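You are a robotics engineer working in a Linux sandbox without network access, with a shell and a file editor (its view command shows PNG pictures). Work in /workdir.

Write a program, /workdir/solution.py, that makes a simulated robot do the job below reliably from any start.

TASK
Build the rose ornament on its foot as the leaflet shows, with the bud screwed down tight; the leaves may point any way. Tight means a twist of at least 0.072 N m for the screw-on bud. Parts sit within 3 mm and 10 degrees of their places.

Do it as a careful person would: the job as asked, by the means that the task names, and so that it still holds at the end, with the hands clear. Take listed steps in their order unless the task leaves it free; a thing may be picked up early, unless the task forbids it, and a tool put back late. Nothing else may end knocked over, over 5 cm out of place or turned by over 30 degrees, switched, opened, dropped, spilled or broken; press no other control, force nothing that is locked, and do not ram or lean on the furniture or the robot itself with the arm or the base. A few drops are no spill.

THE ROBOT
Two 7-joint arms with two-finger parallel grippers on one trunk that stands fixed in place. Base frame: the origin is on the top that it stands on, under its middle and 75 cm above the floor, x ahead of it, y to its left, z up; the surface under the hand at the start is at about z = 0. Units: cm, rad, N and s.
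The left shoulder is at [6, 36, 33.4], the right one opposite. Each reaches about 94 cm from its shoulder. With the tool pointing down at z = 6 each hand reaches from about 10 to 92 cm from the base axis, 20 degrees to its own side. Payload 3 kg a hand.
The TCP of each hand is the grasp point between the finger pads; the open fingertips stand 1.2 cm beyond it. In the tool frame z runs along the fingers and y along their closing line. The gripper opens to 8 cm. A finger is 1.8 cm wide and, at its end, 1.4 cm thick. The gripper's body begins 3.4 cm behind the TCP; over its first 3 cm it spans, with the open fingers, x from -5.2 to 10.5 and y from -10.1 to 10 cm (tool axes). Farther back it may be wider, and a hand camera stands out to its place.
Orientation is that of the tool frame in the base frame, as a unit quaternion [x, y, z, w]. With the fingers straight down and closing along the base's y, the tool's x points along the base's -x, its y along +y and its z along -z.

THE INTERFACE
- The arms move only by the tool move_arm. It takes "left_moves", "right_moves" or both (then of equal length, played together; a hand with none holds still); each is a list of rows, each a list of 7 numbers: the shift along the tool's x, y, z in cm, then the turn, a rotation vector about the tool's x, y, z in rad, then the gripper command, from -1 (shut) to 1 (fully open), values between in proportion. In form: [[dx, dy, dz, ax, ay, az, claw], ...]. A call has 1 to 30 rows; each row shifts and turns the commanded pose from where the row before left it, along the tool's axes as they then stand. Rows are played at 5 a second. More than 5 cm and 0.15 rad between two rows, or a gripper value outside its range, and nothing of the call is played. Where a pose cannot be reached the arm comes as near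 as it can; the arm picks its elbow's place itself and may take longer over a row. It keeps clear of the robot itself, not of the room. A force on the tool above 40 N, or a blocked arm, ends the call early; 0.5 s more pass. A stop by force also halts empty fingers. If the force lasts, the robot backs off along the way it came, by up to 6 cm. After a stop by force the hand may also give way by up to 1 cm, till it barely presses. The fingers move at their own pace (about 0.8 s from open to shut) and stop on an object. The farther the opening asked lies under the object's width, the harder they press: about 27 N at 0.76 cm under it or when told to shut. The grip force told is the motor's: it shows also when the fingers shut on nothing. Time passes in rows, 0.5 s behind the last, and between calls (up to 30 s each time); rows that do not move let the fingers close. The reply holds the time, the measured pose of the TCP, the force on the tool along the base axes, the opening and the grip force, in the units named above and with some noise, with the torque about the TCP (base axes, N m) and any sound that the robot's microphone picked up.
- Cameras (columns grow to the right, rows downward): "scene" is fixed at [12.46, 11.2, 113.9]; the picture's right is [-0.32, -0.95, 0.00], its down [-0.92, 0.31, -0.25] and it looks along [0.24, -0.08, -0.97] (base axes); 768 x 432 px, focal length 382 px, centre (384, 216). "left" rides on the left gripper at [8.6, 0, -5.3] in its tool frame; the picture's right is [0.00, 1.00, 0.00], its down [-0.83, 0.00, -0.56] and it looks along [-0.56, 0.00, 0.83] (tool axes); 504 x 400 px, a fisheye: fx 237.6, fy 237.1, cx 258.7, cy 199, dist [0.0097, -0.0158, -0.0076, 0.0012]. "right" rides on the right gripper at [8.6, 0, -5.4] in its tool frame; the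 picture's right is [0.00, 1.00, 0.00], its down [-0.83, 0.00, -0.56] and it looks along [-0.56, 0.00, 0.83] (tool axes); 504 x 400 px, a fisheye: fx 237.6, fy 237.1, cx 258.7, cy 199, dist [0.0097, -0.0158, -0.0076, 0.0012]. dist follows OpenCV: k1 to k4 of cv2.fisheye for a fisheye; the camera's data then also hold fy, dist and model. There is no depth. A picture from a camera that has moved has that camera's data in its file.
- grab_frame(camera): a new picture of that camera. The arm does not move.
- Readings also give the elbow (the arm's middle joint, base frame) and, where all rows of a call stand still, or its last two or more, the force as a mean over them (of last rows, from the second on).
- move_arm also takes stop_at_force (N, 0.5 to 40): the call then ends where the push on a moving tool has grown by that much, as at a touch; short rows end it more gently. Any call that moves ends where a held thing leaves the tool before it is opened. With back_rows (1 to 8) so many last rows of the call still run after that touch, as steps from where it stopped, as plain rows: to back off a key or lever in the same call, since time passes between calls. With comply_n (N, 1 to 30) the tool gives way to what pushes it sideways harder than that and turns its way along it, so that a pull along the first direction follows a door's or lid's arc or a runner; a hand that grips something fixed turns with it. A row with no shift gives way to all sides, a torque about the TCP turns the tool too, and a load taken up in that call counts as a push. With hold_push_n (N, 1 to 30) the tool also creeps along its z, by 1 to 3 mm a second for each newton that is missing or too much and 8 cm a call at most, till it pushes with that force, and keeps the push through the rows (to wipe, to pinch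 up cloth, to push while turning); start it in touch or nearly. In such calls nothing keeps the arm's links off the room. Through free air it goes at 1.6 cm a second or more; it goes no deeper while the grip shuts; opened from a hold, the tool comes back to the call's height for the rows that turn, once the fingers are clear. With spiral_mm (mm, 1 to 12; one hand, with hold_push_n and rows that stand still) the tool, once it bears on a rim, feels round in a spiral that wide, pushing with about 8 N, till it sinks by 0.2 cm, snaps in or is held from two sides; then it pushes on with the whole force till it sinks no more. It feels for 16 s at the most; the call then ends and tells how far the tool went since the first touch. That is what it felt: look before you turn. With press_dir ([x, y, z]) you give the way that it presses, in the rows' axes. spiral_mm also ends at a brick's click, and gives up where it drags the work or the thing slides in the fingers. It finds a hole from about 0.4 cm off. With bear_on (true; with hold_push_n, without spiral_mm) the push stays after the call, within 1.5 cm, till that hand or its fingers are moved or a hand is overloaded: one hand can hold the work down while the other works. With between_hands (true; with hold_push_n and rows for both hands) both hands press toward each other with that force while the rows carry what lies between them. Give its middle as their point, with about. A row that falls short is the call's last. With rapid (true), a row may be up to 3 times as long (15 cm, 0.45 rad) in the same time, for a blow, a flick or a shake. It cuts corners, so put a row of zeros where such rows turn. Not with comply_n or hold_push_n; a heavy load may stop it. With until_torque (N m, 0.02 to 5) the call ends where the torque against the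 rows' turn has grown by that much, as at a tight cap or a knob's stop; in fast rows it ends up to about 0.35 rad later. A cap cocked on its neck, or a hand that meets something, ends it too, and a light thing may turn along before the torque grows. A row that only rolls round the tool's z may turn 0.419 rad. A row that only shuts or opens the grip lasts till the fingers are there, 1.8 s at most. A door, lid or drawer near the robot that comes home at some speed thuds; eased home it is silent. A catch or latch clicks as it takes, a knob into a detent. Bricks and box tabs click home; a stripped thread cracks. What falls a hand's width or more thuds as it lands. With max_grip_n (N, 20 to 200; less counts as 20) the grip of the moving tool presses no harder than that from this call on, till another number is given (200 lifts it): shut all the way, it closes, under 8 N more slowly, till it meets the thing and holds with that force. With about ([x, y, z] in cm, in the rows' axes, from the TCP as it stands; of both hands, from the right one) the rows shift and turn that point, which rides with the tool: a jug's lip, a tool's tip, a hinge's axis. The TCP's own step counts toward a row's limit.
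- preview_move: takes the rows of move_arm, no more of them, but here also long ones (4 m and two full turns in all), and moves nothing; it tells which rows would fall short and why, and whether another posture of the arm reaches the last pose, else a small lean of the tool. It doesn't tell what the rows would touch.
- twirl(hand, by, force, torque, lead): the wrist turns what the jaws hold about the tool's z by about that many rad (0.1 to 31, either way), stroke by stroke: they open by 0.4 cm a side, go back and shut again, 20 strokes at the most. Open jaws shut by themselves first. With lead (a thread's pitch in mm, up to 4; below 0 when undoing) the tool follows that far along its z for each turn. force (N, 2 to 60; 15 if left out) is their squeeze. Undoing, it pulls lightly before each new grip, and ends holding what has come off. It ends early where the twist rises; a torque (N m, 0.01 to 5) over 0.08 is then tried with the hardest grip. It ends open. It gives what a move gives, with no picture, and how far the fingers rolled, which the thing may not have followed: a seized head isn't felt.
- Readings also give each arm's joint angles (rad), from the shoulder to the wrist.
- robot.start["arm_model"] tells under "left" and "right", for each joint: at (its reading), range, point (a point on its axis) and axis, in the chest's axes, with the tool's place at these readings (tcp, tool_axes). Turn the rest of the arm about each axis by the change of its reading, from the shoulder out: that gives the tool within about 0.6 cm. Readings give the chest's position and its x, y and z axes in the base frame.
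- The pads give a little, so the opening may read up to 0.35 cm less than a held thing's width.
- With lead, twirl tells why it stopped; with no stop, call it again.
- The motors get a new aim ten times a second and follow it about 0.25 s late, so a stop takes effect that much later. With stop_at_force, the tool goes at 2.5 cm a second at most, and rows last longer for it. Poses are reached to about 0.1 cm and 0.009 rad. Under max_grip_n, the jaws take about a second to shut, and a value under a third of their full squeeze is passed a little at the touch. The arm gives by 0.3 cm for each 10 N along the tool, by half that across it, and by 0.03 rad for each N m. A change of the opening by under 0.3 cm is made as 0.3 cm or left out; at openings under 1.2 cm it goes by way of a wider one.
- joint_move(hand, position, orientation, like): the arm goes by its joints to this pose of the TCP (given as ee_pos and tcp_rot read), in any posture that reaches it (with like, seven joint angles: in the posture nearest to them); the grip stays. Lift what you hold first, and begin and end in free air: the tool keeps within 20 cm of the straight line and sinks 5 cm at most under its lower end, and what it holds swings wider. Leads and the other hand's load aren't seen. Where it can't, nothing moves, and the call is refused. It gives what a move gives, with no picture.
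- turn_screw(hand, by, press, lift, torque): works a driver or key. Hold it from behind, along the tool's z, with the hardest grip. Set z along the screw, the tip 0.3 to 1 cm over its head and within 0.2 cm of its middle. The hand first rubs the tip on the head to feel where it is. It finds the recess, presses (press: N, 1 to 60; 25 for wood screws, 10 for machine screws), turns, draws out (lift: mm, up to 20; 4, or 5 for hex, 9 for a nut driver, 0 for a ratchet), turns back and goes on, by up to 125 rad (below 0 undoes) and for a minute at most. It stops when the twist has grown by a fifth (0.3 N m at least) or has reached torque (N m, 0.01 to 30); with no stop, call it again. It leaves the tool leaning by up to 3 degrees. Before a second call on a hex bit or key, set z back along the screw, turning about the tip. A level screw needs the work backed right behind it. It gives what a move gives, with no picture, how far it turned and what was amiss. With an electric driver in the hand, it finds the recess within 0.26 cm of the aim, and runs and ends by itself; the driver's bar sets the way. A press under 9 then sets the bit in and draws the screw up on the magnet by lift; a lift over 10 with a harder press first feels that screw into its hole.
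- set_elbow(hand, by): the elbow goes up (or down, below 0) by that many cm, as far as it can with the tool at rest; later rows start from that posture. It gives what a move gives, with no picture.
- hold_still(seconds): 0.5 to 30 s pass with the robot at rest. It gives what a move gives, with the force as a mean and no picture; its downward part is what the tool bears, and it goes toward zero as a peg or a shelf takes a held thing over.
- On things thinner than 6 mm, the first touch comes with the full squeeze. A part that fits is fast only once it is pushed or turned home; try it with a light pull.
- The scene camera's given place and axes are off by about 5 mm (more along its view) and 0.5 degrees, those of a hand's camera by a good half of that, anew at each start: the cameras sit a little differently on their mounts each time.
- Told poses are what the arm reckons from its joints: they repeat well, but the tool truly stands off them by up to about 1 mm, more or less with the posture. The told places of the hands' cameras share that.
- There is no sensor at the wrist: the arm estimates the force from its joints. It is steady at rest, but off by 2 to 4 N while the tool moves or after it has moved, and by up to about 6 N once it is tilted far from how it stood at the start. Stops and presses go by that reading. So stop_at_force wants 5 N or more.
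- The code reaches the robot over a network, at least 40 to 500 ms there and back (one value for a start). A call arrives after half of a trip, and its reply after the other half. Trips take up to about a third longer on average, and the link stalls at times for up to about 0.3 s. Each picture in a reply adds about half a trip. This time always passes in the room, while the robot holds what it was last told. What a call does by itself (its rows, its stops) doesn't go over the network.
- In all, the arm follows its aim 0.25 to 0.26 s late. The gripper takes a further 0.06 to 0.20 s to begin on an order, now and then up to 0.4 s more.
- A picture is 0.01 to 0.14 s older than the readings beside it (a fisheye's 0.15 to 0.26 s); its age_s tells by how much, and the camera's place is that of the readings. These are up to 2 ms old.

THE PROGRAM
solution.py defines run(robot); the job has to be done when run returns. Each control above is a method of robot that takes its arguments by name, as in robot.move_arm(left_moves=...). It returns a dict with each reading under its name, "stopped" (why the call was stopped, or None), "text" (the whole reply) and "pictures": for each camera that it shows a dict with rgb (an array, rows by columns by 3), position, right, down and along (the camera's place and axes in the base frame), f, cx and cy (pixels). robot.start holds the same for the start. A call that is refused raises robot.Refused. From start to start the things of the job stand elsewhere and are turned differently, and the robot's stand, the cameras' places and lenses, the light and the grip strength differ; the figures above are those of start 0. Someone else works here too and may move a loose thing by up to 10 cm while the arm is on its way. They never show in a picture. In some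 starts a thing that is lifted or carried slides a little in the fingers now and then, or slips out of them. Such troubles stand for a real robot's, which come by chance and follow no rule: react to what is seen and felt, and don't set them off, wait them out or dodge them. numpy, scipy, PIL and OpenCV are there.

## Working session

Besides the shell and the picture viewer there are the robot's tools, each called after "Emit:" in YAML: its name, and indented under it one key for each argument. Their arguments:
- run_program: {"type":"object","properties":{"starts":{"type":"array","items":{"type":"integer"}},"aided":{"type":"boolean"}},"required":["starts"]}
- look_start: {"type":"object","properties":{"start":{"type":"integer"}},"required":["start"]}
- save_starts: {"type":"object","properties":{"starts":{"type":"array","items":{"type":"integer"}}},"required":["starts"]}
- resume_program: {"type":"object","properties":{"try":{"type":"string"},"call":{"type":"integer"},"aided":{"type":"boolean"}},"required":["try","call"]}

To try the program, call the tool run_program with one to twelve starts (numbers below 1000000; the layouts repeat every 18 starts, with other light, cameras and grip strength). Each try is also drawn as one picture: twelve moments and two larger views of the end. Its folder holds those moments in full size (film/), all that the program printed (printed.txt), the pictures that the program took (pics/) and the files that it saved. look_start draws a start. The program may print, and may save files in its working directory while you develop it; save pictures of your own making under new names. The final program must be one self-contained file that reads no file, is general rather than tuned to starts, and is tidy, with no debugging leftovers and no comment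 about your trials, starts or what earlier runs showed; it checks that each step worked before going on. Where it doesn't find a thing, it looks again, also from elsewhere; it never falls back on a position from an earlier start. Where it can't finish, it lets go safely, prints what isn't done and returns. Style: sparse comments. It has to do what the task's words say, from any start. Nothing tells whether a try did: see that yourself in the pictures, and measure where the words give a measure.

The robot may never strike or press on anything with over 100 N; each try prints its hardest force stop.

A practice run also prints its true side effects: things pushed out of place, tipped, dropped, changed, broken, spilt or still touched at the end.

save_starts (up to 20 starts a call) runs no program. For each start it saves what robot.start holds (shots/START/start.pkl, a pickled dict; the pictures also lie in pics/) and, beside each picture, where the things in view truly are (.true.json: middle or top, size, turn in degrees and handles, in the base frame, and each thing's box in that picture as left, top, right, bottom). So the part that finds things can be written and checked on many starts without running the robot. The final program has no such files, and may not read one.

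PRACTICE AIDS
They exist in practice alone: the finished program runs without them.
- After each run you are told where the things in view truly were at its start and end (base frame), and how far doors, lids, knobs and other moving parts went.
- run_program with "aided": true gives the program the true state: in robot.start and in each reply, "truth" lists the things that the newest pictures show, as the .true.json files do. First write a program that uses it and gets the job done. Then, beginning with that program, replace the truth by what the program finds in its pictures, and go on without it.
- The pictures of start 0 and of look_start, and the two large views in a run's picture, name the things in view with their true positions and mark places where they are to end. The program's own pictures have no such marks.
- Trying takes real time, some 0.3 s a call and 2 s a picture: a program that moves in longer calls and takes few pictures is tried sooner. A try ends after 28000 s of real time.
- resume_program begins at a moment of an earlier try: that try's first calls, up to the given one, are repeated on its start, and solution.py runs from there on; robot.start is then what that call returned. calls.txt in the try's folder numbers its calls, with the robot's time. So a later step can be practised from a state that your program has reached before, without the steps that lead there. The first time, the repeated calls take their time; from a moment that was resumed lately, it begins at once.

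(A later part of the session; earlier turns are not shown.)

```bash
cd /workdir && cat src/j_table.py && cat x_drop.py && cat x_dev.py
```

```text
# Where the left camera surveys from and what it looks at; the right one mirrors that.
LOOKOUTS = np.array([[[40, 8, 40], [36, 16, 0]], [[28, 14, 42], [32, 24, 0]], [[42, 40, 40], [36, 32, 0]],
                     [[32, 56, 44], [32, 48, 0]]], float)


class Table:
    """What is known of the table, and the ways of looking at it."""

    def __init__(self, rig):
        self.rig = rig
        self.foot, self.built, self.loose, self.refuted = None, {}, {}, []
        self.clutter = lattice((14, 80), (-78, 78), (22, 23), 2).reshape(-1, 3)
        self.uneven, self.surveys, self.surveyed, self.bud_axis = None, 0, set(), np.zeros(3)
        self.refresh()

    def ornament(self):
        if self.foot is None:
            return []
        parts = [(SHAPES[name], self.foot @ offset) for name, offset in self.built.items()]
        return [(SHAPES["foot"], self.foot), (SHAPES["stem"], self.foot)] + parts

    def bodies(self, without=None):
        return self.ornament() + [(SHAPES[name], ways[0][1]) for name, ways in self.loose.items() if name != without]

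    def points(self, without=None):
        return np.concatenate([np.zeros((0, 3))] + [apply(T, shape.cloud) for shape, T in self.bodies(without)])

    def solids(self, without):
        """Points on the other parts, and on the bounds within which the robot lets no hand come."""
        bound = (PEDESTAL - 0.1) * np.array([heading(a) for a in np.arange(-1.6, 1.6, 0.08)]) + np.arange(1, 24)[:, None, None] * Z
        bounds = [bound.reshape(-1, 3) + arm.shoulder * [1, 1, 0] for arm in self.rig.arms.values()]
        return np.concatenate([self.points(without)[::2], *bounds])

    def around(self, name, T):
        """The solids and the clutter near a part."""
        return [points[np.linalg.norm(points - T[:3, 3], axis=1) < 42] for points in (self.solids(name), self.clutter)]

    def refresh(self, *more):
        self.rig.obstacles = cKDTree(np.concatenate([self.clutter, self.points(), *more]))

    def on_axis(self, z):
        return self.foot[:3, 3] * [1, 1, 0] + z * Z

    def top(self):
        return max(apply(T, shape.points)[:, 2].max() for shape, T in self.ornament())

    def from_stem(self, name, T):
        return (middle_of(name, T) - self.foot[:3, 3]) * [1, 1, 0]

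    def free_places(self, without):
        """A few places on the table with room round them, well away from the foot, each after its cost."""
        places = lattice((32, 56), (-44, 45), (0, 1), 2).reshape(-1, 3)
        room = cKDTree(np.concatenate([self.clutter, self.points(without)])[:, :2]).query(places[:, :2])[0]
        plain = cKDTree(self.uneven[:, :2]).query(places[:, :2])[0]
        worth = np.minimum(room, 14) + 2 * np.minimum(plain, 6) - 0.1 * np.abs(places[:, 0] - 42)
        cramped = (room < SHAPES[without].radius + 1.5) | (plain < 3.5)
        worth[cramped | (np.linalg.norm(places - self.on_axis(0), axis=1) < 22)] = 0
        chosen = []
        while worth.max() > 0 and len(chosen) < 3:
            place = places[worth.argmax()]
            chosen.append((0.25 * (26 - worth.max()), place))
            worth[np.linalg.norm(places - place, axis=1) < 12] = 0
        return chosen

    def survey(self):
        """Looks over the whole table with both hands, from a little elsewhere each time."""
        rig, views = self.rig, []
        wander = 6 * heading(2.4 * self.surveys) * (self.surveys > 0)
        for hand in HANDS:
            rig.use(hand)
            rig.jaws(hand, 8)
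            own = []
            for eye, target in (LOOKOUTS + wander) * [1, rig.arms[hand].side, 1]:
                q, found = rig.arms[hand].postures([rig.aim(hand, target, eye, X)])
                if found[0] and rig.clearance(hand, q)[0] > 0 and rig.reach(hand, q[0]):
                    own.append(rig.look(hand))
            if rig.table_tint[hand] is None:
                own.append(rig.view(hand, rig.robot.start))
                rig.calibrate(hand, own)
            views += own
        self.surveys += 1
        survey = Survey(views)
        self.find_foot(survey)
        wanted = [name for name in SEAT if name not in self.built]
        self.loose = survey.find(wanted, self.ornament(), self.refuted)
        self.surveyed = set(self.loose)
        clutter = survey.clutter(self.points()[::3])
        bases = np.array([arm.shoulder[:2] for arm in rig.arms.values()])
        self.clutter = clutter[np.linalg.norm(clutter[:, None, :2] - bases, axis=-1).min(1) > 11]
        self.uneven = survey.uneven()
        self.refresh()
        self.measure_foot()

    def fit_ornament(self, T, views, reaches, spread=SLIDING, hiding=()):
        riders = [(SHAPES[name], offset) for name, offset in self.built.items() if name != "leaf collar"]
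        if "leaf collar" in self.built:
            hiding = [*hiding, (SHAPES["leaf collar"], T @ self.built["leaf collar"])]
        return fit(SHAPES["foot"], T, views, reaches, spread, hiding, [(SHAPES["stem"], np.eye(4))] + riders)

    def turnings(self, T, count=6):
        """The ornament's pose with the turns that its sepals and petals could tell apart."""
        yaws = wrap(np.arange(count) * FIFTH / count, FIFTH)
        return [T @ pose(rot(yaw * Z)) for yaw in yaws] if "sepal star" in self.built else [T]

    def yaw_shown(self, view):
        fits = [self.fit_ornament(T, [view], (7, 4, 3, 2), FLAT) for T in self.turnings(self.foot, 12)]
        return yaw_of(max(fits, key=second)[0])

    def find_foot(self, survey):
        starts = [pose(None, T[:3, 3] * [1, 1, 0]) for _, _, T in survey.guesses("foot")]
        if self.foot is not None:
            starts = [self.foot] + [pose(self.foot[:3, :3], T[:3, 3]) for T in starts]
        fits = [self.fit_ornament(U, survey.nearest_views(T[:3, 3]), (5, 3, 2)) for T in starts for U in self.turnings(T)]
        T, score = max(fits, key=second, default=(None, 0))
        if score < 0.45:
            raise Trouble("the foot is not to be seen")
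        self.foot = T

    def measure_foot(self):
        """The stem's place and turn, from three sides."""
        views = []
        for _ in range(3):
            views.append(self.glance(self.on_axis(15.5), (15, 19, 24), (32, 45), apart=views))
        T, score = self.fit_ornament(self.foot, views, (10, 6, 3, 2))
        if "sepal star" in self.built:
            T, score = max((self.fit_ornament(U, views, (6, 3, 2), FLAT) for U in self.turnings(T)), key=second)
        else:
            bare = SEAT[next(name for name in SEAT if name not in self.built)] + 1.5
            turn = wrap(stem_yaw(views, T[:3, 3] * [1, 1, 0], max(bare, 7)) - yaw_of(T), FIFTH)
            T, score = self.fit_ornament(T @ pose(rot(turn * Z)), views, (3, 2, 2))
        if score < 0.38:
            raise Trouble("the foot is not where it was seen")
        self.foot = pose(rot(yaw_of(T) * Z), T[:3, 3] * [1, 1, 0])
        self.refresh()

    def foot_shift(self, view, hiding=()):
        """How far the view shows the ornament off its place, or None if it is not about there."""
        T, score = self.fit_ornament(self.foot, [view], (7, 4, 3, 2), hiding=hiding)
        shift = (T[:3, 3] - self.foot[:3, 3]) * [1, 1, 0]
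        return shift if score > 0.45 and np.linalg.norm(shift) < 0.8 else None

    def track_foot(self, view, hiding=()):
        shift = self.foot_shift(view, hiding)
        if shift is None:
            raise Trouble("the foot has been moved")
        self.foot = shifted(self.foot, shift * np.interp(np.linalg.norm(shift), (0.35, 0.55), (0.3, 0.8)))

    def lookout(self, target, distances, elevations, apart, bearing):
        """The best place for a camera: its cost, the hand and the posture."""
        rig = self.rig
        ways = list(itertools.product(distances, elevations, np.arange(0, 360, 20) * DEG, (1, -1)))
        eyes = np.array([target + d * (math.cos(e * DEG) * heading(a) + math.sin(e * DEG) * Z) for d, e, a, _ in ways])
        far, _, side, upright = np.array(ways).T
        cost = 0.12 * (far - far.min()) + 0.5 * (upright < 0)
        cost += 0.15 * np.maximum(0, self.top() + 5 - eyes[:, 2]) * (np.linalg.norm(eyes - self.on_axis(18), axis=1) < 25)
        for view in apart:
            taken = math.atan2(*(view.eye - target)[1::-1])
            cost += 3 * np.maximum(0, 1.5 - np.abs(wrap(side - taken)))
        if bearing is not None:
            cost += 3 * wrap(side - bearing) ** 2
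        sight = target + unit(eyes - target)[:, None] * np.arange(7, 15)[:, None]
        cost += 4 * (rig.obstacles.query(sight, distance_upper_bound=3)[0].min(1) < 1.5)
        options = []
        for hand in HANDS:
            q, found = rig.arms[hand].postures([rig.aim(hand, target, eye, up * Z) for eye, up in zip(eyes, upright)])
            total = np.where(found, cost + rig.effort(hand, q, 1.2) + 0.4 * rig.resting(hand), np.inf)
            options.append((total.min(), hand, q[total.argmin()]))
        return min(options, key=first)

    def glance(self, target, distances, elevations, apart=(), bearing=None):
        """A close view of the target: from another side than the given views, or from near the given bearing."""
        for ways in [(distances, elevations)] * 2 + [((20, 26, 34), (35, 50, 65, 80))] * 3:
            cost, hand, q = self.lookout(target, *ways, apart, bearing)
            if np.isfinite(cost):
                self.rig.use(hand)
                if self.rig.reach(hand, q):
                    return self.rig.look(hand)
        raise Trouble("there is no place to look from")

    def inspect(self, name):
        """A loose part's pose, from two close views. A round one that lies has its x pointing up."""
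        for _ in range(2):
            if name not in self.loose:
                self.survey()
        if name not in self.loose:
            raise Trouble("the %s is not to be seen" % name)
        T = self.loose[name][0][1]
        target, views = middle_of(name, T), []
        self.refuted.append((name, target))
        for end in (1, -1):
            if name == "bud" and abs(T[2, 2]) < 0.7:
                views.append(self.glance(target, (19, 23, 27), (38, 48), bearing=math.atan2(end * T[1, 2], end * T[0, 2])))
            else:
                views.append(self.glance(target, (18, 23), (52, 68), apart=views))
        hiding = self.bodies(without=name)
        fits = [(odd, *best_rest(name, T, views, (10, 6, 3, 2, 2), hiding)) for odd, T in self.loose[name]]
        _, score, T = max(fits, key=lambda entry: entry[1] - entry[0] / 2)
        if score < 0.6:
            del self.loose[name]
            raise Trouble("the %s is not where it was seen" % name)
        self.refuted.pop()
        if name == "bud" and right_way(T, views) + 0.03 * T[:3, 2] @ self.bud_axis < 0:
            T = fit(SHAPES[name], end_for_end(T), views, (5, 3, 2, 2), RESTING, hiding)[0]
        if SHAPES[name].fold == 0 and abs(T[2, 2]) < 0.7:
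            T = pose(frame(T[:3, 2], np.cross(T[:3, 2], Z)), T[:3, 3])
        self.loose[name] = [(0, T)]
        self.refresh()
        return T

    def confirm(self, name, T, view, either_way):
        """A part's pose, from the view of the hand that is about to take it."""
        hiding = self.bodies(without=name)
        U, score = fit(SHAPES[name], T, [view], (8, 5, 3, 2, 2), RESTING, hiding)
        if score < 0.5 or gap(T, U)[0] > 0.7:
            raise Trouble("the %s has been moved" % name)
        if name == "bud":
            self.bud_axis = -U[:3, 2] * (not either_way and right_way(U, [view]) < 0)
            if self.bud_axis.any():
                raise Trouble("the bud lies the other way round")
        return U

    def stranded(self, name):
        """Whether the part lies on the ornament, and not in its place."""
        return name in self.loose and middle_of(name, self.loose[name][0][1])[2] > 8

    def on_stem(self, name):
        """Looks for a part on the ornament. It counts as built if it is in its place, else as loose. False if it isn't there."""
        shape, views = SHAPES[name], []
        seats = (SEAT[name], STUD) if name == "bud" else (SEAT[name],)
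        yaws = range(0, 180, 20) if name == "leaf collar" else (0,)
        starts = [self.foot @ pose(rot(yaw * DEG * Z), z * Z) for yaw in yaws for z in seats]
        self.built.pop(name, None)
        self.loose.pop(name, None)
        self.refresh(*(apply(at_height(self.foot, z), shape.cloud) for z in (SEAT[name], STEM_TOP)))
        for count in range(1, 6):
            elevations = (30, 42) if count < 4 else (55, 68)
            views.append(self.glance(middle_of(name, starts[0]), (20, 24, 28), elevations, apart=views[-2:]))
            if (shift := self.foot_shift(views[-1], [(shape, starts[0])] * (name != "leaf collar"))) is not None:
                views[-1].T = shifted(views[-1].T, -shift)
            if count < 5:
                T, score = max((fit(shape, T, views, (8, 5, 3, 2, 2), THREADED, self.ornament()) for T in starts), key=second)
            else:
                T, score = search(shape, self.on_axis(max(14, SEAT[name] + 3.5)), views, self.ornament())
            off = np.linalg.norm(T[:3, 3] - self.on_axis(np.clip(T[2, 3], seats[0], seats[-1])))
            if score > 0.6 and off < 0.3 and angle_between(T[:3, 2], Z) < 5 * DEG:
                self.built[name] = at_height(inv(self.foot) @ T, np.clip(T[2, 3], seats[0], seats[-1]))
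                break
        else:
            if score > 0.64 + 0.04 * doubts(self.refuted, name, T):
                self.loose[name] = [(0, T)]
                self.refuted.append((name, middle_of(name, T)))
        self.refresh()
        return name in self.built or name in self.loose

import os, re
START = int(re.search(r'start(\d+)', os.getcwd()).group(1)) if re.search(r'start(\d+)', os.getcwd()) else 0
RNG = np.random.default_rng(START)
DROP = [list(SEAT)[i] for i in ((5, 6, 7), (3, 5, 6, 7), (5, 6, 7), (4, 5, 6, 7))[START % 4]]
_sight = Job.sight
def sight(self, hand, name, G):
    G = _sight(self, hand, name, G)
    if name in DROP:
        DROP.remove(name); rig, t = self.rig, self.table
        above, ready = self.over(t.foot @ pose(rot(round(yaw_of(inv(t.foot) @ rig.tool(hand) @ inv(G)) / FIFTH) * FIFTH * Z)) if SHAPES[name].fold == 5 else at_height(rig.tool(hand) @ inv(G) , 0) + pose(np.zeros((3, 3)), t.on_axis(0) - (rig.tool(hand) @ inv(G))[:3, 3] * [1, 1, 0]) * [[1], [1], [1], [0]], G)
        goal = shifted(blend(above, ready, RNG.uniform(0, 0.3)), heading(RNG.uniform(0, 6.3)) * RNG.uniform(0.4, 1.3) * (0.4 if name in ('sepal star', 'large cup') else 1))
        self.way_out[hand] = [ready]
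        self.go(hand, ready, goal, step=1.5)
        print('DROP', name, (goal @ inv(G))[:3, 3] - t.on_axis(0))
        rig.jaws(hand, self.held[hand].opening + 1); rig.jaws(hand, self.held[hand].opening + 1); self.held[hand] = rig.load[hand] = None
        self.go(hand, shifted(backed(goal, 4), 3 * Z)); self.way_out[hand] = ()
        raise Trouble('dropped')
    return G
Job.sight = sight
_on = Table.on_stem
def on_stem(self, name):
    r = _on(self, name); tr = DEV['truth'][name]
    print('ONSTEM', name, 'built' if name in self.built else 'askew' if r else 'absent', 'truth', np.array(tr['centre']) - self.on_axis(0), tr['tilt'])
    return r
on_stem.__code__ = on_stem.__code__.replace(co_name='_o'); Table.on_stem = on_stem
MAXT = 14


# ---- development harness (not part of the solution) ----
import sys, time, pickle, traceback
np.set_printoptions(precision=2, suppress=True, linewidth=220)
TRUE = {'ornament foot':'foot','long stem sleeve':'long sleeve','leaf collar':'leaf collar','short stem sleeve':'short sleeve','sepal star':'sepal star','large petal cup':'large cup','medium petal cup':'medium cup','small petal cup':'small cup','screw-on bud':'bud'}
DEV = dict(views=[], truth={}, fits=[], clock=0)
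_run = run
def _callers(n=2, skip=2):
    f = sys._getframe(skip); out = []
    while f and len(out) < n:
        if not f.f_code.co_name.startswith(('<', '_')): out.append(f.f_code.co_name)
        f = f.f_back
    return '<'.join(out)
def _name(shape): return next(n for n, s in SHAPES.items() if s is shape)
def _err(name, T):
    t = DEV['truth'].get(name)
    if t is None: return ''
    sh = SHAPES[name]; c = middle_of(name, T)
    if name == 'foot': c = T[:3, 3] + 8.7 * Z
    c0 = np.array(t['centre'], float)
    if sh.fold == 5:
        R = rot(t['yaw'] * DEG * Z); p = apply(T, sh.points) @ R; c = R @ ((p.min(0) + p.max(0)) / 2) if t['tilt'] < 3 else c
    s = 'err %s tilt %.0f/%s' % (c - c0, math.degrees(angle_between(T[:3, 2], Z)), t['tilt'])
    if sh.fold == 5 or name == 'foot': s += ' dyaw %.0f' % wrap(math.degrees(math.atan2(T[1, 0], T[0, 0])) - t['yaw'] - 18, 72)
    return s
def _wrap_fit(fn, score_first):
    def g(shape, T, views, *a, **k):
        r = fn(shape, T, views, *a, **k)
        U, sc = r[::-1] if score_first else r
        who = _callers(3)
        if not who.startswith('judged') and 'find<' not in who and not who.endswith('find'):
            name = _name(shape)
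            ids = [next((i for i, v in enumerate(DEV['views']) if v['view'] is w), -1) for w in views]
            DEV['fits'].append((who, name, U, ids, sc))
            d = gap(T, U)
            print('   fit#%d %s %s v%s %.2f moved %.2f/%.1f %s' % (len(DEV['fits']) - 1, who.rsplit('<', 1)[0], name, ids, sc, d[0], math.degrees(d[1]), _err(name, U)))
        return r
    return g
fit = _wrap_fit(fit, False); settle = _wrap_fit(settle, True)
class Spy:
    def __init__(s, robot): s._r = robot; s.start = robot.start; s.Refused = robot.Refused; s.n = 0
    def __getattr__(s, k):
        f = getattr(s._r, k)
        def g(**a):
            s.n += 1
            try: r = f(**a)
            except s.Refused as e:
                print('  REFUSED', k, _callers(4), e, a.get('hand'), np.array(a.get('like', 0)), np.array(a.get('position', 0))); raise
            DEV['clock'] = r.get('clock', 0); DEV['calls'] = s.n
            if k == 'grab_frame' or r.get('truth'):
                for t in r.get('truth') or []:
                    if t['name'] in TRUE: DEV['truth'][TRUE[t['name']]] = t
            h = s.h = a.get('hand') or ('left' if 'left_moves' in a else 'right' if 'right_moves' in a else getattr(s, 'h', 'left'))
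            extra = [l for l in r['text'].split('\n') if l and not l.startswith(('clock', 'left_', 'right_', 'chest', 'stopped', 'strokes', 'stops so far', 'left joints allow', 'right joints allow')) and k != 'grab_frame' and not (l.startswith('hardest') and l in DEV.setdefault('seen', set()))]
            DEV.setdefault('seen', set()).update(extra)
            if r.get('stopped') or extra or _callers(1) in ('tighten',) or 'drag' in _callers(4) or 'hand_over' in _callers(6) or (k == 'move_arm' and 'max_grip_n' in a) or 'until_torque' in a:
                print('  call %d %s %s %s F%s M%s w%s %s %s' % (s.n, k, _callers(4), np.array(r.get(h + '_ee_pos', 0)), r.get(h + '_wrist_force'), r.get(h + '_moment'), r.get(h + '_grip_width'), (r.get('stopped') or '')[:110], extra))
            return r
        return g
_look = Rig.look
def look(self, hand):
    v = _look(self, hand); DEV['views'].append(dict(view=v, hand=hand, who=_callers(3), truth=dict(DEV['truth'])))
    for d in DEV['views'][:-16]: d['view'].smooth = d['view']._masks = None
    return v
Rig.look = look
def _trace(cls, name, show=lambda r: ''):
    f = getattr(cls, name)
    def g(self, *a, **k):
        print('%s %s  t=%.0f call %s cpu %.0f' % (name, [x for x in a if isinstance(x, str)], DEV['clock'], DEV.get('calls'), time.process_time()))
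        r = f(self, *a, **k)
        if show(r): print('  ->', show(r))
        return r
    g.__name__ = '_' + name; g.__code__ = g.__code__.replace(co_name='_g')
    setattr(cls, name, g)
_trace(Job, 'add'); _trace(Job, 'shift'); _trace(Job, 'plan_shift', lambda p: p and '%s %s rest %s axis %s' % (p[0].hand, p[0].grasp.kind, p[2][:3, 3], p[2][:3, 2])); _trace(Job, 'screw'); _trace(Job, 'recover'); _trace(Table, 'survey')
_trace(Job, 'thread'); _trace(Job, 'stand'); _trace(Table, 'on_stem'); _trace(Job, 'take_off'); _trace(Job, 'plan_handover', lambda p: 'q %s taker %s %s' % (p[0], p[1].grasp.kind, p[1].posture)); _trace(Job, 'plan_drag', lambda p: '%s by %s lift %s q %s' % (p.hand, p.grasp.kind, p.lift, p.posture))
_take = Job.take
def take(self, name, T, p, **k):
    print('take %s: %s kind %s sweep %.1f/%.2f lift %s q %s' % (name, p.hand, p.grasp.kind, *gap(p.grasp.sweep, np.eye(4)), p.lift, p.posture)); return _take(self, name, T, p, **k)
take.__code__ = take.__code__.replace(co_name='_t'); Job.take = take
_ys = Table.yaw_shown
def ys(self, view):
    t0 = time.process_time(); n = len(DEV['fits']); out = sys.stdout; sys.stdout = open('/dev/null', 'w'); y = _ys(self, view); sys.stdout = out
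    sc = sorted((f[4] for f in DEV['fits'][n:]), reverse=True); del DEV['fits'][n:]; tr = DEV['truth']
    if 'bud' in tr and 'foot' in tr: print('  YAW %.1f true foot %s cup %s rel %s scores %s cpu %.1f' % (wrap(math.degrees(y) - 18, 72), wrap(tr['foot']['yaw'], 72), wrap(tr['large cup']['yaw'], 72), (tr['bud']['yaw'] - tr['foot']['yaw']) % 360, np.array(sc), time.process_time() - t0))
    return y
Table.yaw_shown = ys
_recover = Job.recover
DEV['states'] = []
def _rec(self):
    DEV['states'].append(pickle.dumps(dict(table={k: v for k, v in self.table.__dict__.items() if k != 'rig'}, reading={k: v for k, v in self.rig.reading.items() if k.startswith(HANDS)}, failed=self.tried, held={h: x and tuple(x) for h, x in self.held.items()}, load=self.rig.load, camera=self.rig.camera, tint=self.rig.table_tint, calls=DEV.get('calls'))))
    if len(DEV['states']) > MAXT + 1: raise RuntimeError('too many troubles')
    return _recover(self)
Job.recover = _rec
MAXT = 7
def run(robot):
    sys.stdout = open('log.txt', 'w', buffering=1)
    try:
        _run(Spy(robot))
    except Exception:
        traceback.print_exc(file=sys.stdout)
    print('END t=%.0f cpu %.0f' % (DEV['clock'], time.process_time()), {n: (t['centre'], t['yaw'], t['tilt'], t['foot_top_z'][0]) for n, t in DEV['truth'].items()})
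    V = [dict(d, view={k: x for k, x in d['view'].__dict__.items() if k not in ('smooth', '_masks')}) for d in DEV['views']]
    pickle.dump((V, DEV['fits']), open('dev.pkl', 'wb')); pickle.dump(DEV['states'], open('states.pkl', 'wb'))
```

```bash
cd /workdir && sed -n 262,330p src/k_job.py && cat src/f_fit.py src/g_parts.py
```

```text
        rig, hand, grasp, cloud = self.rig, pick.hand, pick.grasp, SHAPES[name].cloud
        rig.travel(hand, pick.posture)
        rig.jaws(hand, grasp.opening)
        self.way_out[hand] = [rig.tool(hand)]
        if self.feel(hand, backed(T @ grasp.tool, NEAR), 0.5) > 0.5:
            self.tried.append(T @ grasp.tool)
            raise Trouble("something is in the way to the %s" % name)
        T = self.table.confirm(name, T, rig.look(hand), either_way)
        goal = T @ grasp.tool
        self.tried.append(goal)
        self.way_out[hand] = [backed(goal, NEAR), *self.way_out[hand]]
        self.go(hand, backed(goal, NEAR - 0.5))
        if self.feel(hand, goal) > 0.7:
            raise Trouble("the fingers can't get round the %s" % name)
        self.held[hand] = Hold(rig.tool(hand), grasp.opening)
        if abs(rig.jaws(hand, 0, max_grip_n=20) - grasp.width) > 0.6 or rig.reading["stopped"]:
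            raise Trouble("the fingers missed the %s" % name)
        G = inv(T @ grasp.sweep) @ rig.tool(hand)
        rig.load[hand] = apply(inv(G), cloud[::1 + len(cloud) // 60])
        return G

    def take(self, name, T, pick, either_way=False):
        """Grips the part and lifts it. Returns the tool's pose in the part's axes."""
        rig, table, hand = self.rig, self.table, pick.hand
        rig.use(hand)
        G, tool = self.grip(name, T, pick, either_way), rig.tool(hand)
        self.astray = table.stranded(name)
        del table.loose[name]
        table.refresh()
        away = table.from_stem(name, T)
        far = np.linalg.norm(away)
        lifted = shifted(tool, 1.5 * Z + max(0, 7.5 + SHAPES[name].radius - far) * (not self.astray) * unit(away))
        self.way_out[hand] = [shifted(lifted, pick.lift)]
        self.go(hand, shifted(tool, 1.5 * Z), lifted, step=0.5)
        self.go(hand, self.way_out[hand].pop(), step=2)
        return self.in_hand(hand, name, G, rig.look(hand))

    def hand_over(self, name, giver, G):
        """Passes a part that is held by its underside to the other hand. Returns that hand's pick and how it holds it."""
        rig = self.rig
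        q, pick = self.plan_handover(name, giver, G)
        rig.travel(giver, q)
        G = self.in_hand(giver, name, G, rig.look(giver))
        G = self.grip(name, rig.tool(giver) @ inv(G), pick)
        origin = pose(frame(-Z, Y), self.held[giver].origin[:3, 3])
        origin[2, 3] -= apply(origin, rig.load[pick.hand])[:, 2].min()
        self.held[pick.hand] = Hold(origin, pick.grasp.opening)
        self.way_out = {giver: [backed(rig.tool(giver), APART)], pick.hand: ()}
        self.let_go(giver)
        self.leave(giver)
        rig.use(pick.hand)
        return pick, self.in_hand(pick.hand, name, G, rig.look(pick.hand))

    def in_hand(self, hand, name, G, view):
        """How the part now sits in the hand."""
        score, T = between_fingers(SHAPES[name], view.tool @ inv(G), view)
        if score < 0.55:
            raise Trouble("the %s does not sit in the hand as it should" % name)
        return inv(T) @ view.tool

    def let_go(self, hand, opening=None):
        self.rig.jaws(hand, opening or self.held[hand].opening)
        self.held[hand] = self.rig.load[hand] = None

    def set_down(self, hand, goal):
        """Lowers what is held to where the tool's goal has it rest, lets go and draws back."""
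        self.way_out[hand] = [self.rig.tool(hand)]
        self.go(hand, shifted(goal, 2.5 * Z), step=1.5)
        self.feel(hand, goal)


BOARD = 0.9
# How far a pose may be off: along x, y and z, then about them.
FLAT = (4, 4, 0.02, 0.008, 0.008, 1.2)
LOOSE = (4, 4, 4, 1.2, 1.2, 1.2)
RESTING = (0.3, 0.3, 0.04, 0.01, 0.01, 0.1)
KNOWN = (0.12, 0.12, 0.12, 0.025, 0.025, 0.025)
SLID = (0.8, 0.8, 0.8, 0.3, 0.3, 0.3)
THREADED = (0.1, 0.1, 1, 0.03, 0.03, 0.4)
SLIDING = (4, 4, 0.004, 0.001, 0.001, 0.001)


def find_edges(view, colour, pixels, normals, contrast, reach):
    """Where along each normal the picture has the edge, and how sure that is."""
    step = 0.5 if reach < 6 else 1.0
    pad = int(2 / step)
    offsets = np.arange(-int(reach / step) - pad, int(reach / step) + pad + 1) * step
    places = pixels[:, None] + offsets[:, None] * normals[:, None]
    side = normals[:, None, ::-1] * [0.8, -0.8]
    profile = sum(sample(view.smooth, places + k * side) for k in (-1, 0, 1)) / 3
    slope = np.linalg.norm(profile[:, 2:] - profile[:, :-2], axis=-1)[:, pad - 1:len(offsets) - pad - 1] / (2 * step)
    level = np.linalg.norm(profile, axis=-1)[:, pad:-pad] + 60
    strength = slope / (slope + 0.04 * level)
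    if colour is not None:
        inside = sample(view.mask(colour), places)
        change = np.clip(inside[:, :-2 * pad] - inside[:, 2 * pad:], 0, 1)
        strength *= 0.7 + contrast[:, None] * (change - 0.7)
    offsets = offsets[pad:-pad]
    peak = np.zeros(slope.shape, bool)
    peak[:, 1:-1] = (slope[:, 1:-1] >= slope[:, :-2]) & (slope[:, 1:-1] > slope[:, 2:])
    best = (strength * peak * np.exp(-(offsets / reach) ** 2)).argmax(1).clip(1, len(offsets) - 2)
    rows = np.arange(len(best))
    a, b, c = (slope[rows, best + k] for k in (-1, 0, 1))
    shift = np.clip(0.5 * (a - c) / np.minimum(a - 2 * b + c, -1e-6), -1, 1)
    return offsets[best] + step * shift, ramp((strength * peak)[rows, best], 0.08, 0.45)


def nudged(T, about, by):
    """T shifted by by[:3] and turned by by[3:] about a point of the body."""
    centre = apply(T, [about])[0]
    turn = rot(by[3:])
    return pose(turn @ T[:3, :3], centre + by[:3] + turn @ (T[:3, 3] - centre))


def fit(shape, T, views, reaches, spread, hiding=(), riders=()):
    """Moves the shape, and those that ride on it, until their edges lie on the edges in the views.

    Several views may each be off by a little. Returns the pose and the share of the outline that matched."""
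    moved, score = np.zeros(6 + 2 * len(views)), 0.0
    stiffness = np.diag(16 / np.square([*spread, *[0.1 if len(views) > 1 else 1e-3] * 2 * len(views)]))
    for reach in reaches:
        centre = apply(T, [shape.middle])[0]
        bodies = [(shape, T)] + [(rider, T @ offset) for rider, offset in riders]
        terms = []
        for (k, view), (body, U) in itertools.product(enumerate(views), bodies):
            before = [both for both in bodies if both[0] is not body] + list(hiding)
            index, pixels, normals, due, contrast, weight = body.edges(view, U, reach <= 3, before)
            if len(index) < 4:
                continue
            offset, sure = find_edges(view, body.colour, pixels, normals, contrast, reach)
            points = apply(U, body.marks[index])
            d = np.stack([np.einsum("ij,ij->i", view.project(points + 0.01 * e) - pixels, normals) / 0.01
                          for e in (X, Y, Z)], 1)
            slip = np.kron(np.eye(len(views))[k], d @ view.T[:3, :2])
            terms.append((np.concatenate([d, np.cross(points - centre, d), slip], 1), offset, weight * sure, weight * due))
        if not terms:
            return T, 0.0
        J, e, w, n = (np.concatenate(column) for column in zip(*terms))
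        by = np.zeros_like(moved)
        for scale in (0.6, 0.3, 0.2):
            W = J.T * (w / (1 + ((e - J @ by) / max(0.5, scale * reach)) ** 2))
            by = np.linalg.solve(W @ J + stiffness, W @ e - stiffness @ moved)
        moved[:6] += by[:6]
        T = nudged(T, shape.middle, by[:6])
        slack = np.maximum(1.3, 0.07 * np.linalg.norm(J[:, :3], axis=1))
        good = (w > 0) * np.exp(-((e - J @ by) / slack) ** 2)
        score = float(n @ good / (n.sum() + 2))
    return T, score


def colour_match(shape, T, views, hiding=()):
    """How much more of the shape's colour the views show just within its outline than just without."""
    steps, weights = [[0]], [[2]]
    for view in views:
        _, pixels, normals, _, contrast, weight = shape.edges(view, T, False, hiding)
        inside, outside = (sample(view.mask(shape.colour), pixels + k * normals) for k in (-2, 3))
        steps.append(np.clip(inside - outside, 0, 1))
        weights.append(weight * contrast)
    return float(np.average(np.concatenate(steps), weights=np.concatenate(weights)))


def levelled(shape, T, floor, steep=0.7):
    """The nearest pose in which the shape stands or lies squarely on the floor."""
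    axis = T[:3, 2]
    level = np.sign(axis[2]) * Z if abs(axis[2]) > steep else unit(axis * [1, 1, 0])
    U = nudged(T, shape.middle, np.concatenate([np.zeros(3), angle_between(axis, level) * unit(np.cross(axis, level))]))
    return shifted(U, (floor - apply(U, shape.points)[:, 2].min()) * Z)


def settle(shape, T, views, reaches, hiding=()):
    """Fits a loose part as lying flat on the table or on a board, or else as leaning. Returns a score and the pose."""
    def judged(start, spread, handicap):
        U, score = fit(shape, start, views, reaches, spread, hiding)
        lowest = apply(U, shape.points)[:, 2].min()
        sunk, afloat = max(0, -lowest), np.clip(lowest - BOARD - 0.2, 0, 0.6)
        return (score + colour_match(shape, U, views, hiding)) / 2 - handicap - 0.2 * sunk - 0.1 * afloat, shifted(U, sunk * Z)

    flat = max((judged(levelled(shape, T, floor), FLAT, 0) for floor in (0, BOARD)), key=first)
    return max(flat, *(judged(start, LOOSE, 0.03) for start in (T, flat[1])), key=first)


def between_fingers(shape, T, view):
    """Fits a held part, which may have slid or swung between the pads. Returns a score and the pose."""
    def judged(spread, reaches, x=0, z=0, swing=0):
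        start = view.tool @ pose(rot(swing * Y), (x, 0, z)) @ inv(view.tool) @ T
        U, score = fit(shape, start, [view], (*reaches, 3, 2, 2), spread)
        return score - 0.04 * (spread is SLID) - np.dot(gap(T, U), (0.04, 0.3)), U

    fits = [judged(KNOWN, [5]), judged(SLID, [5]), judged(SLID, [14, 9, 6])]
    if max(map(first, fits)) < 0.76:
        fits += [judged(KNOWN, [4], swing=swing) for swing in np.linspace(-0.33, 0.33, 12)]
        fits += [judged(KNOWN, [4], x, z) for x, z in itertools.product(np.linspace(-0.6, 0.6, 5), repeat=2)]
    if max(map(first, fits)) < 0.7:
        fits += [judged(SLID, [9, 5], *slip) for slip in itertools.product(
            (0, -0.6, 0.6, -1.2, 1.2), (0, -0.8, 0.8, -1.6, 1.6), (0, -0.2, 0.2))]
    return max(fits, key=first)


def mount_from_pads(views):
    """Where a hand's camera sits on its mount, from where it sees the open fingers' dark pads."""
    view = views[0]
    grey = np.log(np.mean([each.smooth.sum(-1) for each in views], 0) + 30)
    face, back = view.opening / 2, view.opening / 2 + 0.9
    corners = np.array([[0.9, face, 0.95], [0.9, back, 0.95], [0.9, back, -0.5], [-0.92, back, -0.5], [-0.92, face, -0.5]])
    share = np.linspace(0.15, 0.85, 8)[:, None]
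    marks = np.concatenate([a + share * (b - a) for a, b in zip(corners, corners[1:])])
    along = np.repeat(unit(np.diff(corners, axis=0)), 8, 0)
    marks = apply(view.tool, np.concatenate([marks, marks * [1, -1, 1]]))
    along = np.concatenate([along, along * [-1, 1, -1]]) @ view.tool[:3, :3].T
    pixels = view.project(marks)
    normals = unit((view.project(marks + 0.01 * along) - pixels)[:, ::-1] * [1, -1])
    normals *= np.sign(((pixels - view.project(marks.reshape(2, -1, 3).mean(1)).repeat(32, 0)) * normals).sum())
    best = np.zeros(3)
    for step, reach in ((0.2, 3), (0.06, 1.5), (0.015, 0.8)):
        tries = best + step * lattice((-6, 7), (-6, 7), (-6, 7), 1).reshape(-1, 3)
        pixels = view.project(marks - tries[:, None] @ view.T[:3, :3].T)
        score = np.minimum(sample(grey, pixels + reach * normals) - sample(grey, pixels - reach * normals), 0.6).mean(1)
        best = np.average(tries, 0, np.exp((score - score.max()) / 0.01))
    return pose(None, best)


def stem_yaw(views, foot, low):
    """The turn of the five-sided stem above the given height, from where its corners show."""
    yaws, radius = np.arange(72) * DEG, 0.78
    across, shifts = np.arange(-44, 45) * 0.025, np.arange(-6, 7) * 0.02
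    zones = [across < -0.7, np.abs(across) < 0.7, across > 0.7]
    total = np.zeros(len(yaws))
    for view in views:
        toward = (view.eye - foot) * [1, 1, 0]
        far, side = np.linalg.norm(toward), np.cross(Z, unit(toward))
        angle = yaws[:, None] + np.arange(5) * FIFTH - math.atan2(toward[1], toward[0])
        corners = radius * np.sin(angle) * far / (far - radius * np.cos(angle)) + shifts[:, None, None]
        seen = far * np.cos(np.maximum(np.abs(wrap(angle)) - FIFTH / 2, 0)) > radius * math.cos(FIFTH / 2)
        votes = np.zeros((len(shifts), len(yaws)))
        for top in np.arange(15.2, low + 1.9, -2):
            axis = foot + np.arange(top - 2, top, 0.1)[:, None] * Z
            if not view.sees(axis, 0.9).all():
                continue
            strip = np.log(sample(view.smooth, view.project(axis[:, None] + across[:, None] * side)) + 20)
            slope = np.median(np.gradient(strip, axis=1), 0)
            blur = np.linalg.norm(axis[10] - view.eye) / view.focal[0]
            basis = np.exp(-0.5 * ((across - corners[..., None]) / blur) ** 2) * seen[..., None]
            basis = np.concatenate([basis, np.broadcast_to(zones, basis.shape[:2] + (3, len(across)))], 2)
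            along = basis @ slope
            explained = (along * np.linalg.solve(basis @ np.swapaxes(basis, 2, 3) + 0.05 * np.eye(8), along)).sum((2, 3))
            votes -= np.log(1.02 * (slope ** 2).sum() - explained + 1e-9)
        total += votes.max(0)
    return yaws[total.argmax()]


def rings_shown(T, view):
    """Above zero if the view shows the rings of the bud's top where T has them, below zero if the end is plain."""
    circle, end = np.array([heading(a) for a in np.arange(0, 6.2, 0.2)]), apply(T, [6.15 * Z])[0]
    facing = unit(view.eye - end) @ T[:3, 2]
    if facing < 0.3 or view.sees(apply(T, 6.15 * Z + circle)).mean() < 0.8:
        return 0.0
    centres = lattice((-0.4, 0.41), (-0.4, 0.41), (0, 0.01), 0.05).reshape(-1, 1, 3)
    inner, groove, outer = (np.log(sample(view.smooth[..., 0], view.project(apply(T, centres + r * circle + z * Z))) + 5)
                            for r, z in ((0.6, 6.3), (0.9, 6.15), (1.2, 6.04)))
    return facing * np.clip(np.median(np.minimum(inner, outer) - groove, 1).max() - 0.04, -0.04, 0.08)


def end_for_end(T):
    return T @ pose(rot(math.pi * X), 6.15 * Z)


def right_way(T, views):
    """Above zero if the bud has its top where T has it, below zero if it lies end for end."""
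    return sum(rings_shown(T, view) - rings_shown(end_for_end(T), view) for view in views)


def edge_field(view, known):
    """The picture's edges, apart from those of the known bodies, as blurred vectors with twice their angle."""
    dx, dy = np.gradient(np.log(view.smooth + 20), axis=(1, 0))
    field = ((dx + 1j * dy) ** 2).sum(-1)
    field /= np.abs(field) + 0.005
    field = np.stack([field.real, field.imag], -1).astype(np.float32)
    for shape, T in known:
        for pixel in shape.edges(view, T, True, [body for body in known if body[0] is not shape])[1]:
            cv2.circle(field, tuple(map(int, pixel.round())), 2, (0, 0), -1)
    return cv2.GaussianBlur(field, (0, 0), 2.5)


def search(shape, centre, views, known):
    """Finds a part that lies any way up within a few centimetres of the centre. Returns its pose and a score."""
    step, half = 0.3, 44
    cells = centre + step * lattice(*[(-half, half)] * 3, 1)
    fields = [sample(edge_field(view, known), view.project(cells)).reshape(-1, 2) for view in views]
    shifts, strides = lattice((-18, 19), (-18, 19), (-14, 15), 2).reshape(-1, 3).astype(int), (2 * half) ** np.array([2, 1, 0])
    spins = np.arange(0, 2 * math.pi / shape.fold - 0.01, 18 * DEG) if shape.fold else [0]
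    found = []
    for (k, rise), spin in itertools.product(enumerate(np.linspace(1, -1, 200)), spins):
        turn = rot(math.acos(rise) * heading(2.4 * k)) @ rot(spin * Z)
        T, sums, count = pose(turn, centre - turn @ shape.middle), 0, 20
        for view, field in zip(views, fields):
            index, _, normals, _, _, weight = shape.edges(view, T, True)
            some = slice(None, None, 1 + len(index) // 50)
            marks = np.round((apply(T, shape.marks[index[some]]) - centre) / step).astype(int) + half
            doubled = weight[some] * (normals[some] @ [1, 1j]) ** 2 * some.step
            sums += field[(shifts @ strides)[:, None] + marks @ strides].reshape(len(shifts), -1) @ doubled.view(float)
            count += weight.sum()
        found.append((sums.max() / count, shifted(T, step * shifts[sums.argmax()])))
    starts = [T for _, T in sorted(found, key=first)[-12:]]
    return max((fit(shape, T, views, (8, 5, 3, 2, 2), LOOSE, known) for T in starts), key=second)


def cup_shape(curve, phase):
    petals = round_about(petal(curve, (0.97, 0.895, 0.79, 0.7), 0.0, 0.145, 0.24), 5, phase)
    return Shape([tube(1.47, 0.665, 1.19, True)] + petals, "pink", 5)


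# The parts in the leaflet's order, each with the height at which its underside belongs.
SEAT = {"long sleeve": 2.8, "leaf collar": 6.8, "short sleeve": 8.6, "sepal star": 11.1,
        "large cup": 12.7, "medium cup": 13.87, "small cup": 15.05, "bud": 16.27}
# Where the stem's five flats end, where the bud stands before it is screwed on, and where the stem ends.
SHOULDER, STUD, STEM_TOP = 15.63, 17.0, 17.5
WALLS = {"large cup": (1.1, 0.15, 5.17, -0.18, 4.52, 2.96, 5.99, 4.47),
         "medium cup": (1.1, 0.15, 4.04, 0.04, 3.19, 2.66, 4.44, 4.36),
         "small cup": (1.1, 0.15, 2.85, -0.04, 2.31, 2.28, 2.94, 4.05)}
SHAPES = {
    "long sleeve": Shape([tube(1.14, 0.845, 3.96)], "green"),
    "leaf collar": Shape([tube(1.3, 0.84, 1.75)] + round_about(leaf(
        (1.0, 6.79), (0.09, 0.84, 1.4, 1.63, 1.5, 1.1, 0.54, 0.02), (0.51, 1.54, 1.94, 1.59), -0.03, 0.23), 2), "green", 2),
    "short sleeve": Shape([tube(1.14, 0.845, 2.46)], "green"),
    "sepal star": Shape([tube(1.56, 0.66, 1.57, True)] + round_about(leaf(
        (1.45, 3.95), (0.12, 0.62, 0.84, 0.75, 0.41, 0.02), (1.05, 1.28, 1.15), -0.05, 0.26), 5, FIFTH / 2), "green", 5),
    "large cup": cup_shape(WALLS["large cup"], 0),
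    "medium cup": cup_shape(WALLS["medium cup"], FIFTH / 2),
    "small cup": cup_shape(WALLS["small cup"], 0),
    "bud": Shape([lathe([(0, 1), (0.43, 1), (0.43, 0), (1.22, 0), (1.5, 0.59), (1.55, 1.2), (1.6, 2.2), (1.62, 3.4),
                         (1.56, 4.7), (1.31, 6.04), (1.1, 6.04), (1.1, 4), (0.72, 4), (0.72, 6.3), (0.48, 6.3), (0.48, 4),
                         (0, 4)], 30)], "crimson"),
    "foot": Shape([lathe([(5.56, 0), (5.56, 0.55), (5.34, 1.46), (4.64, 1.86), (2.5, 1.9), (0, 2)], 40)], "white"),
    "stem": Shape([lathe([(0.635, 2.8), (0.635, SHOULDER), (0, SHOULDER)], 5, 0.635),
                   lathe([(0.63, SHOULDER), (0.35, 16.44), (0.35, 17.44), (0, 17.44)], 12)], None, 5),
}
```

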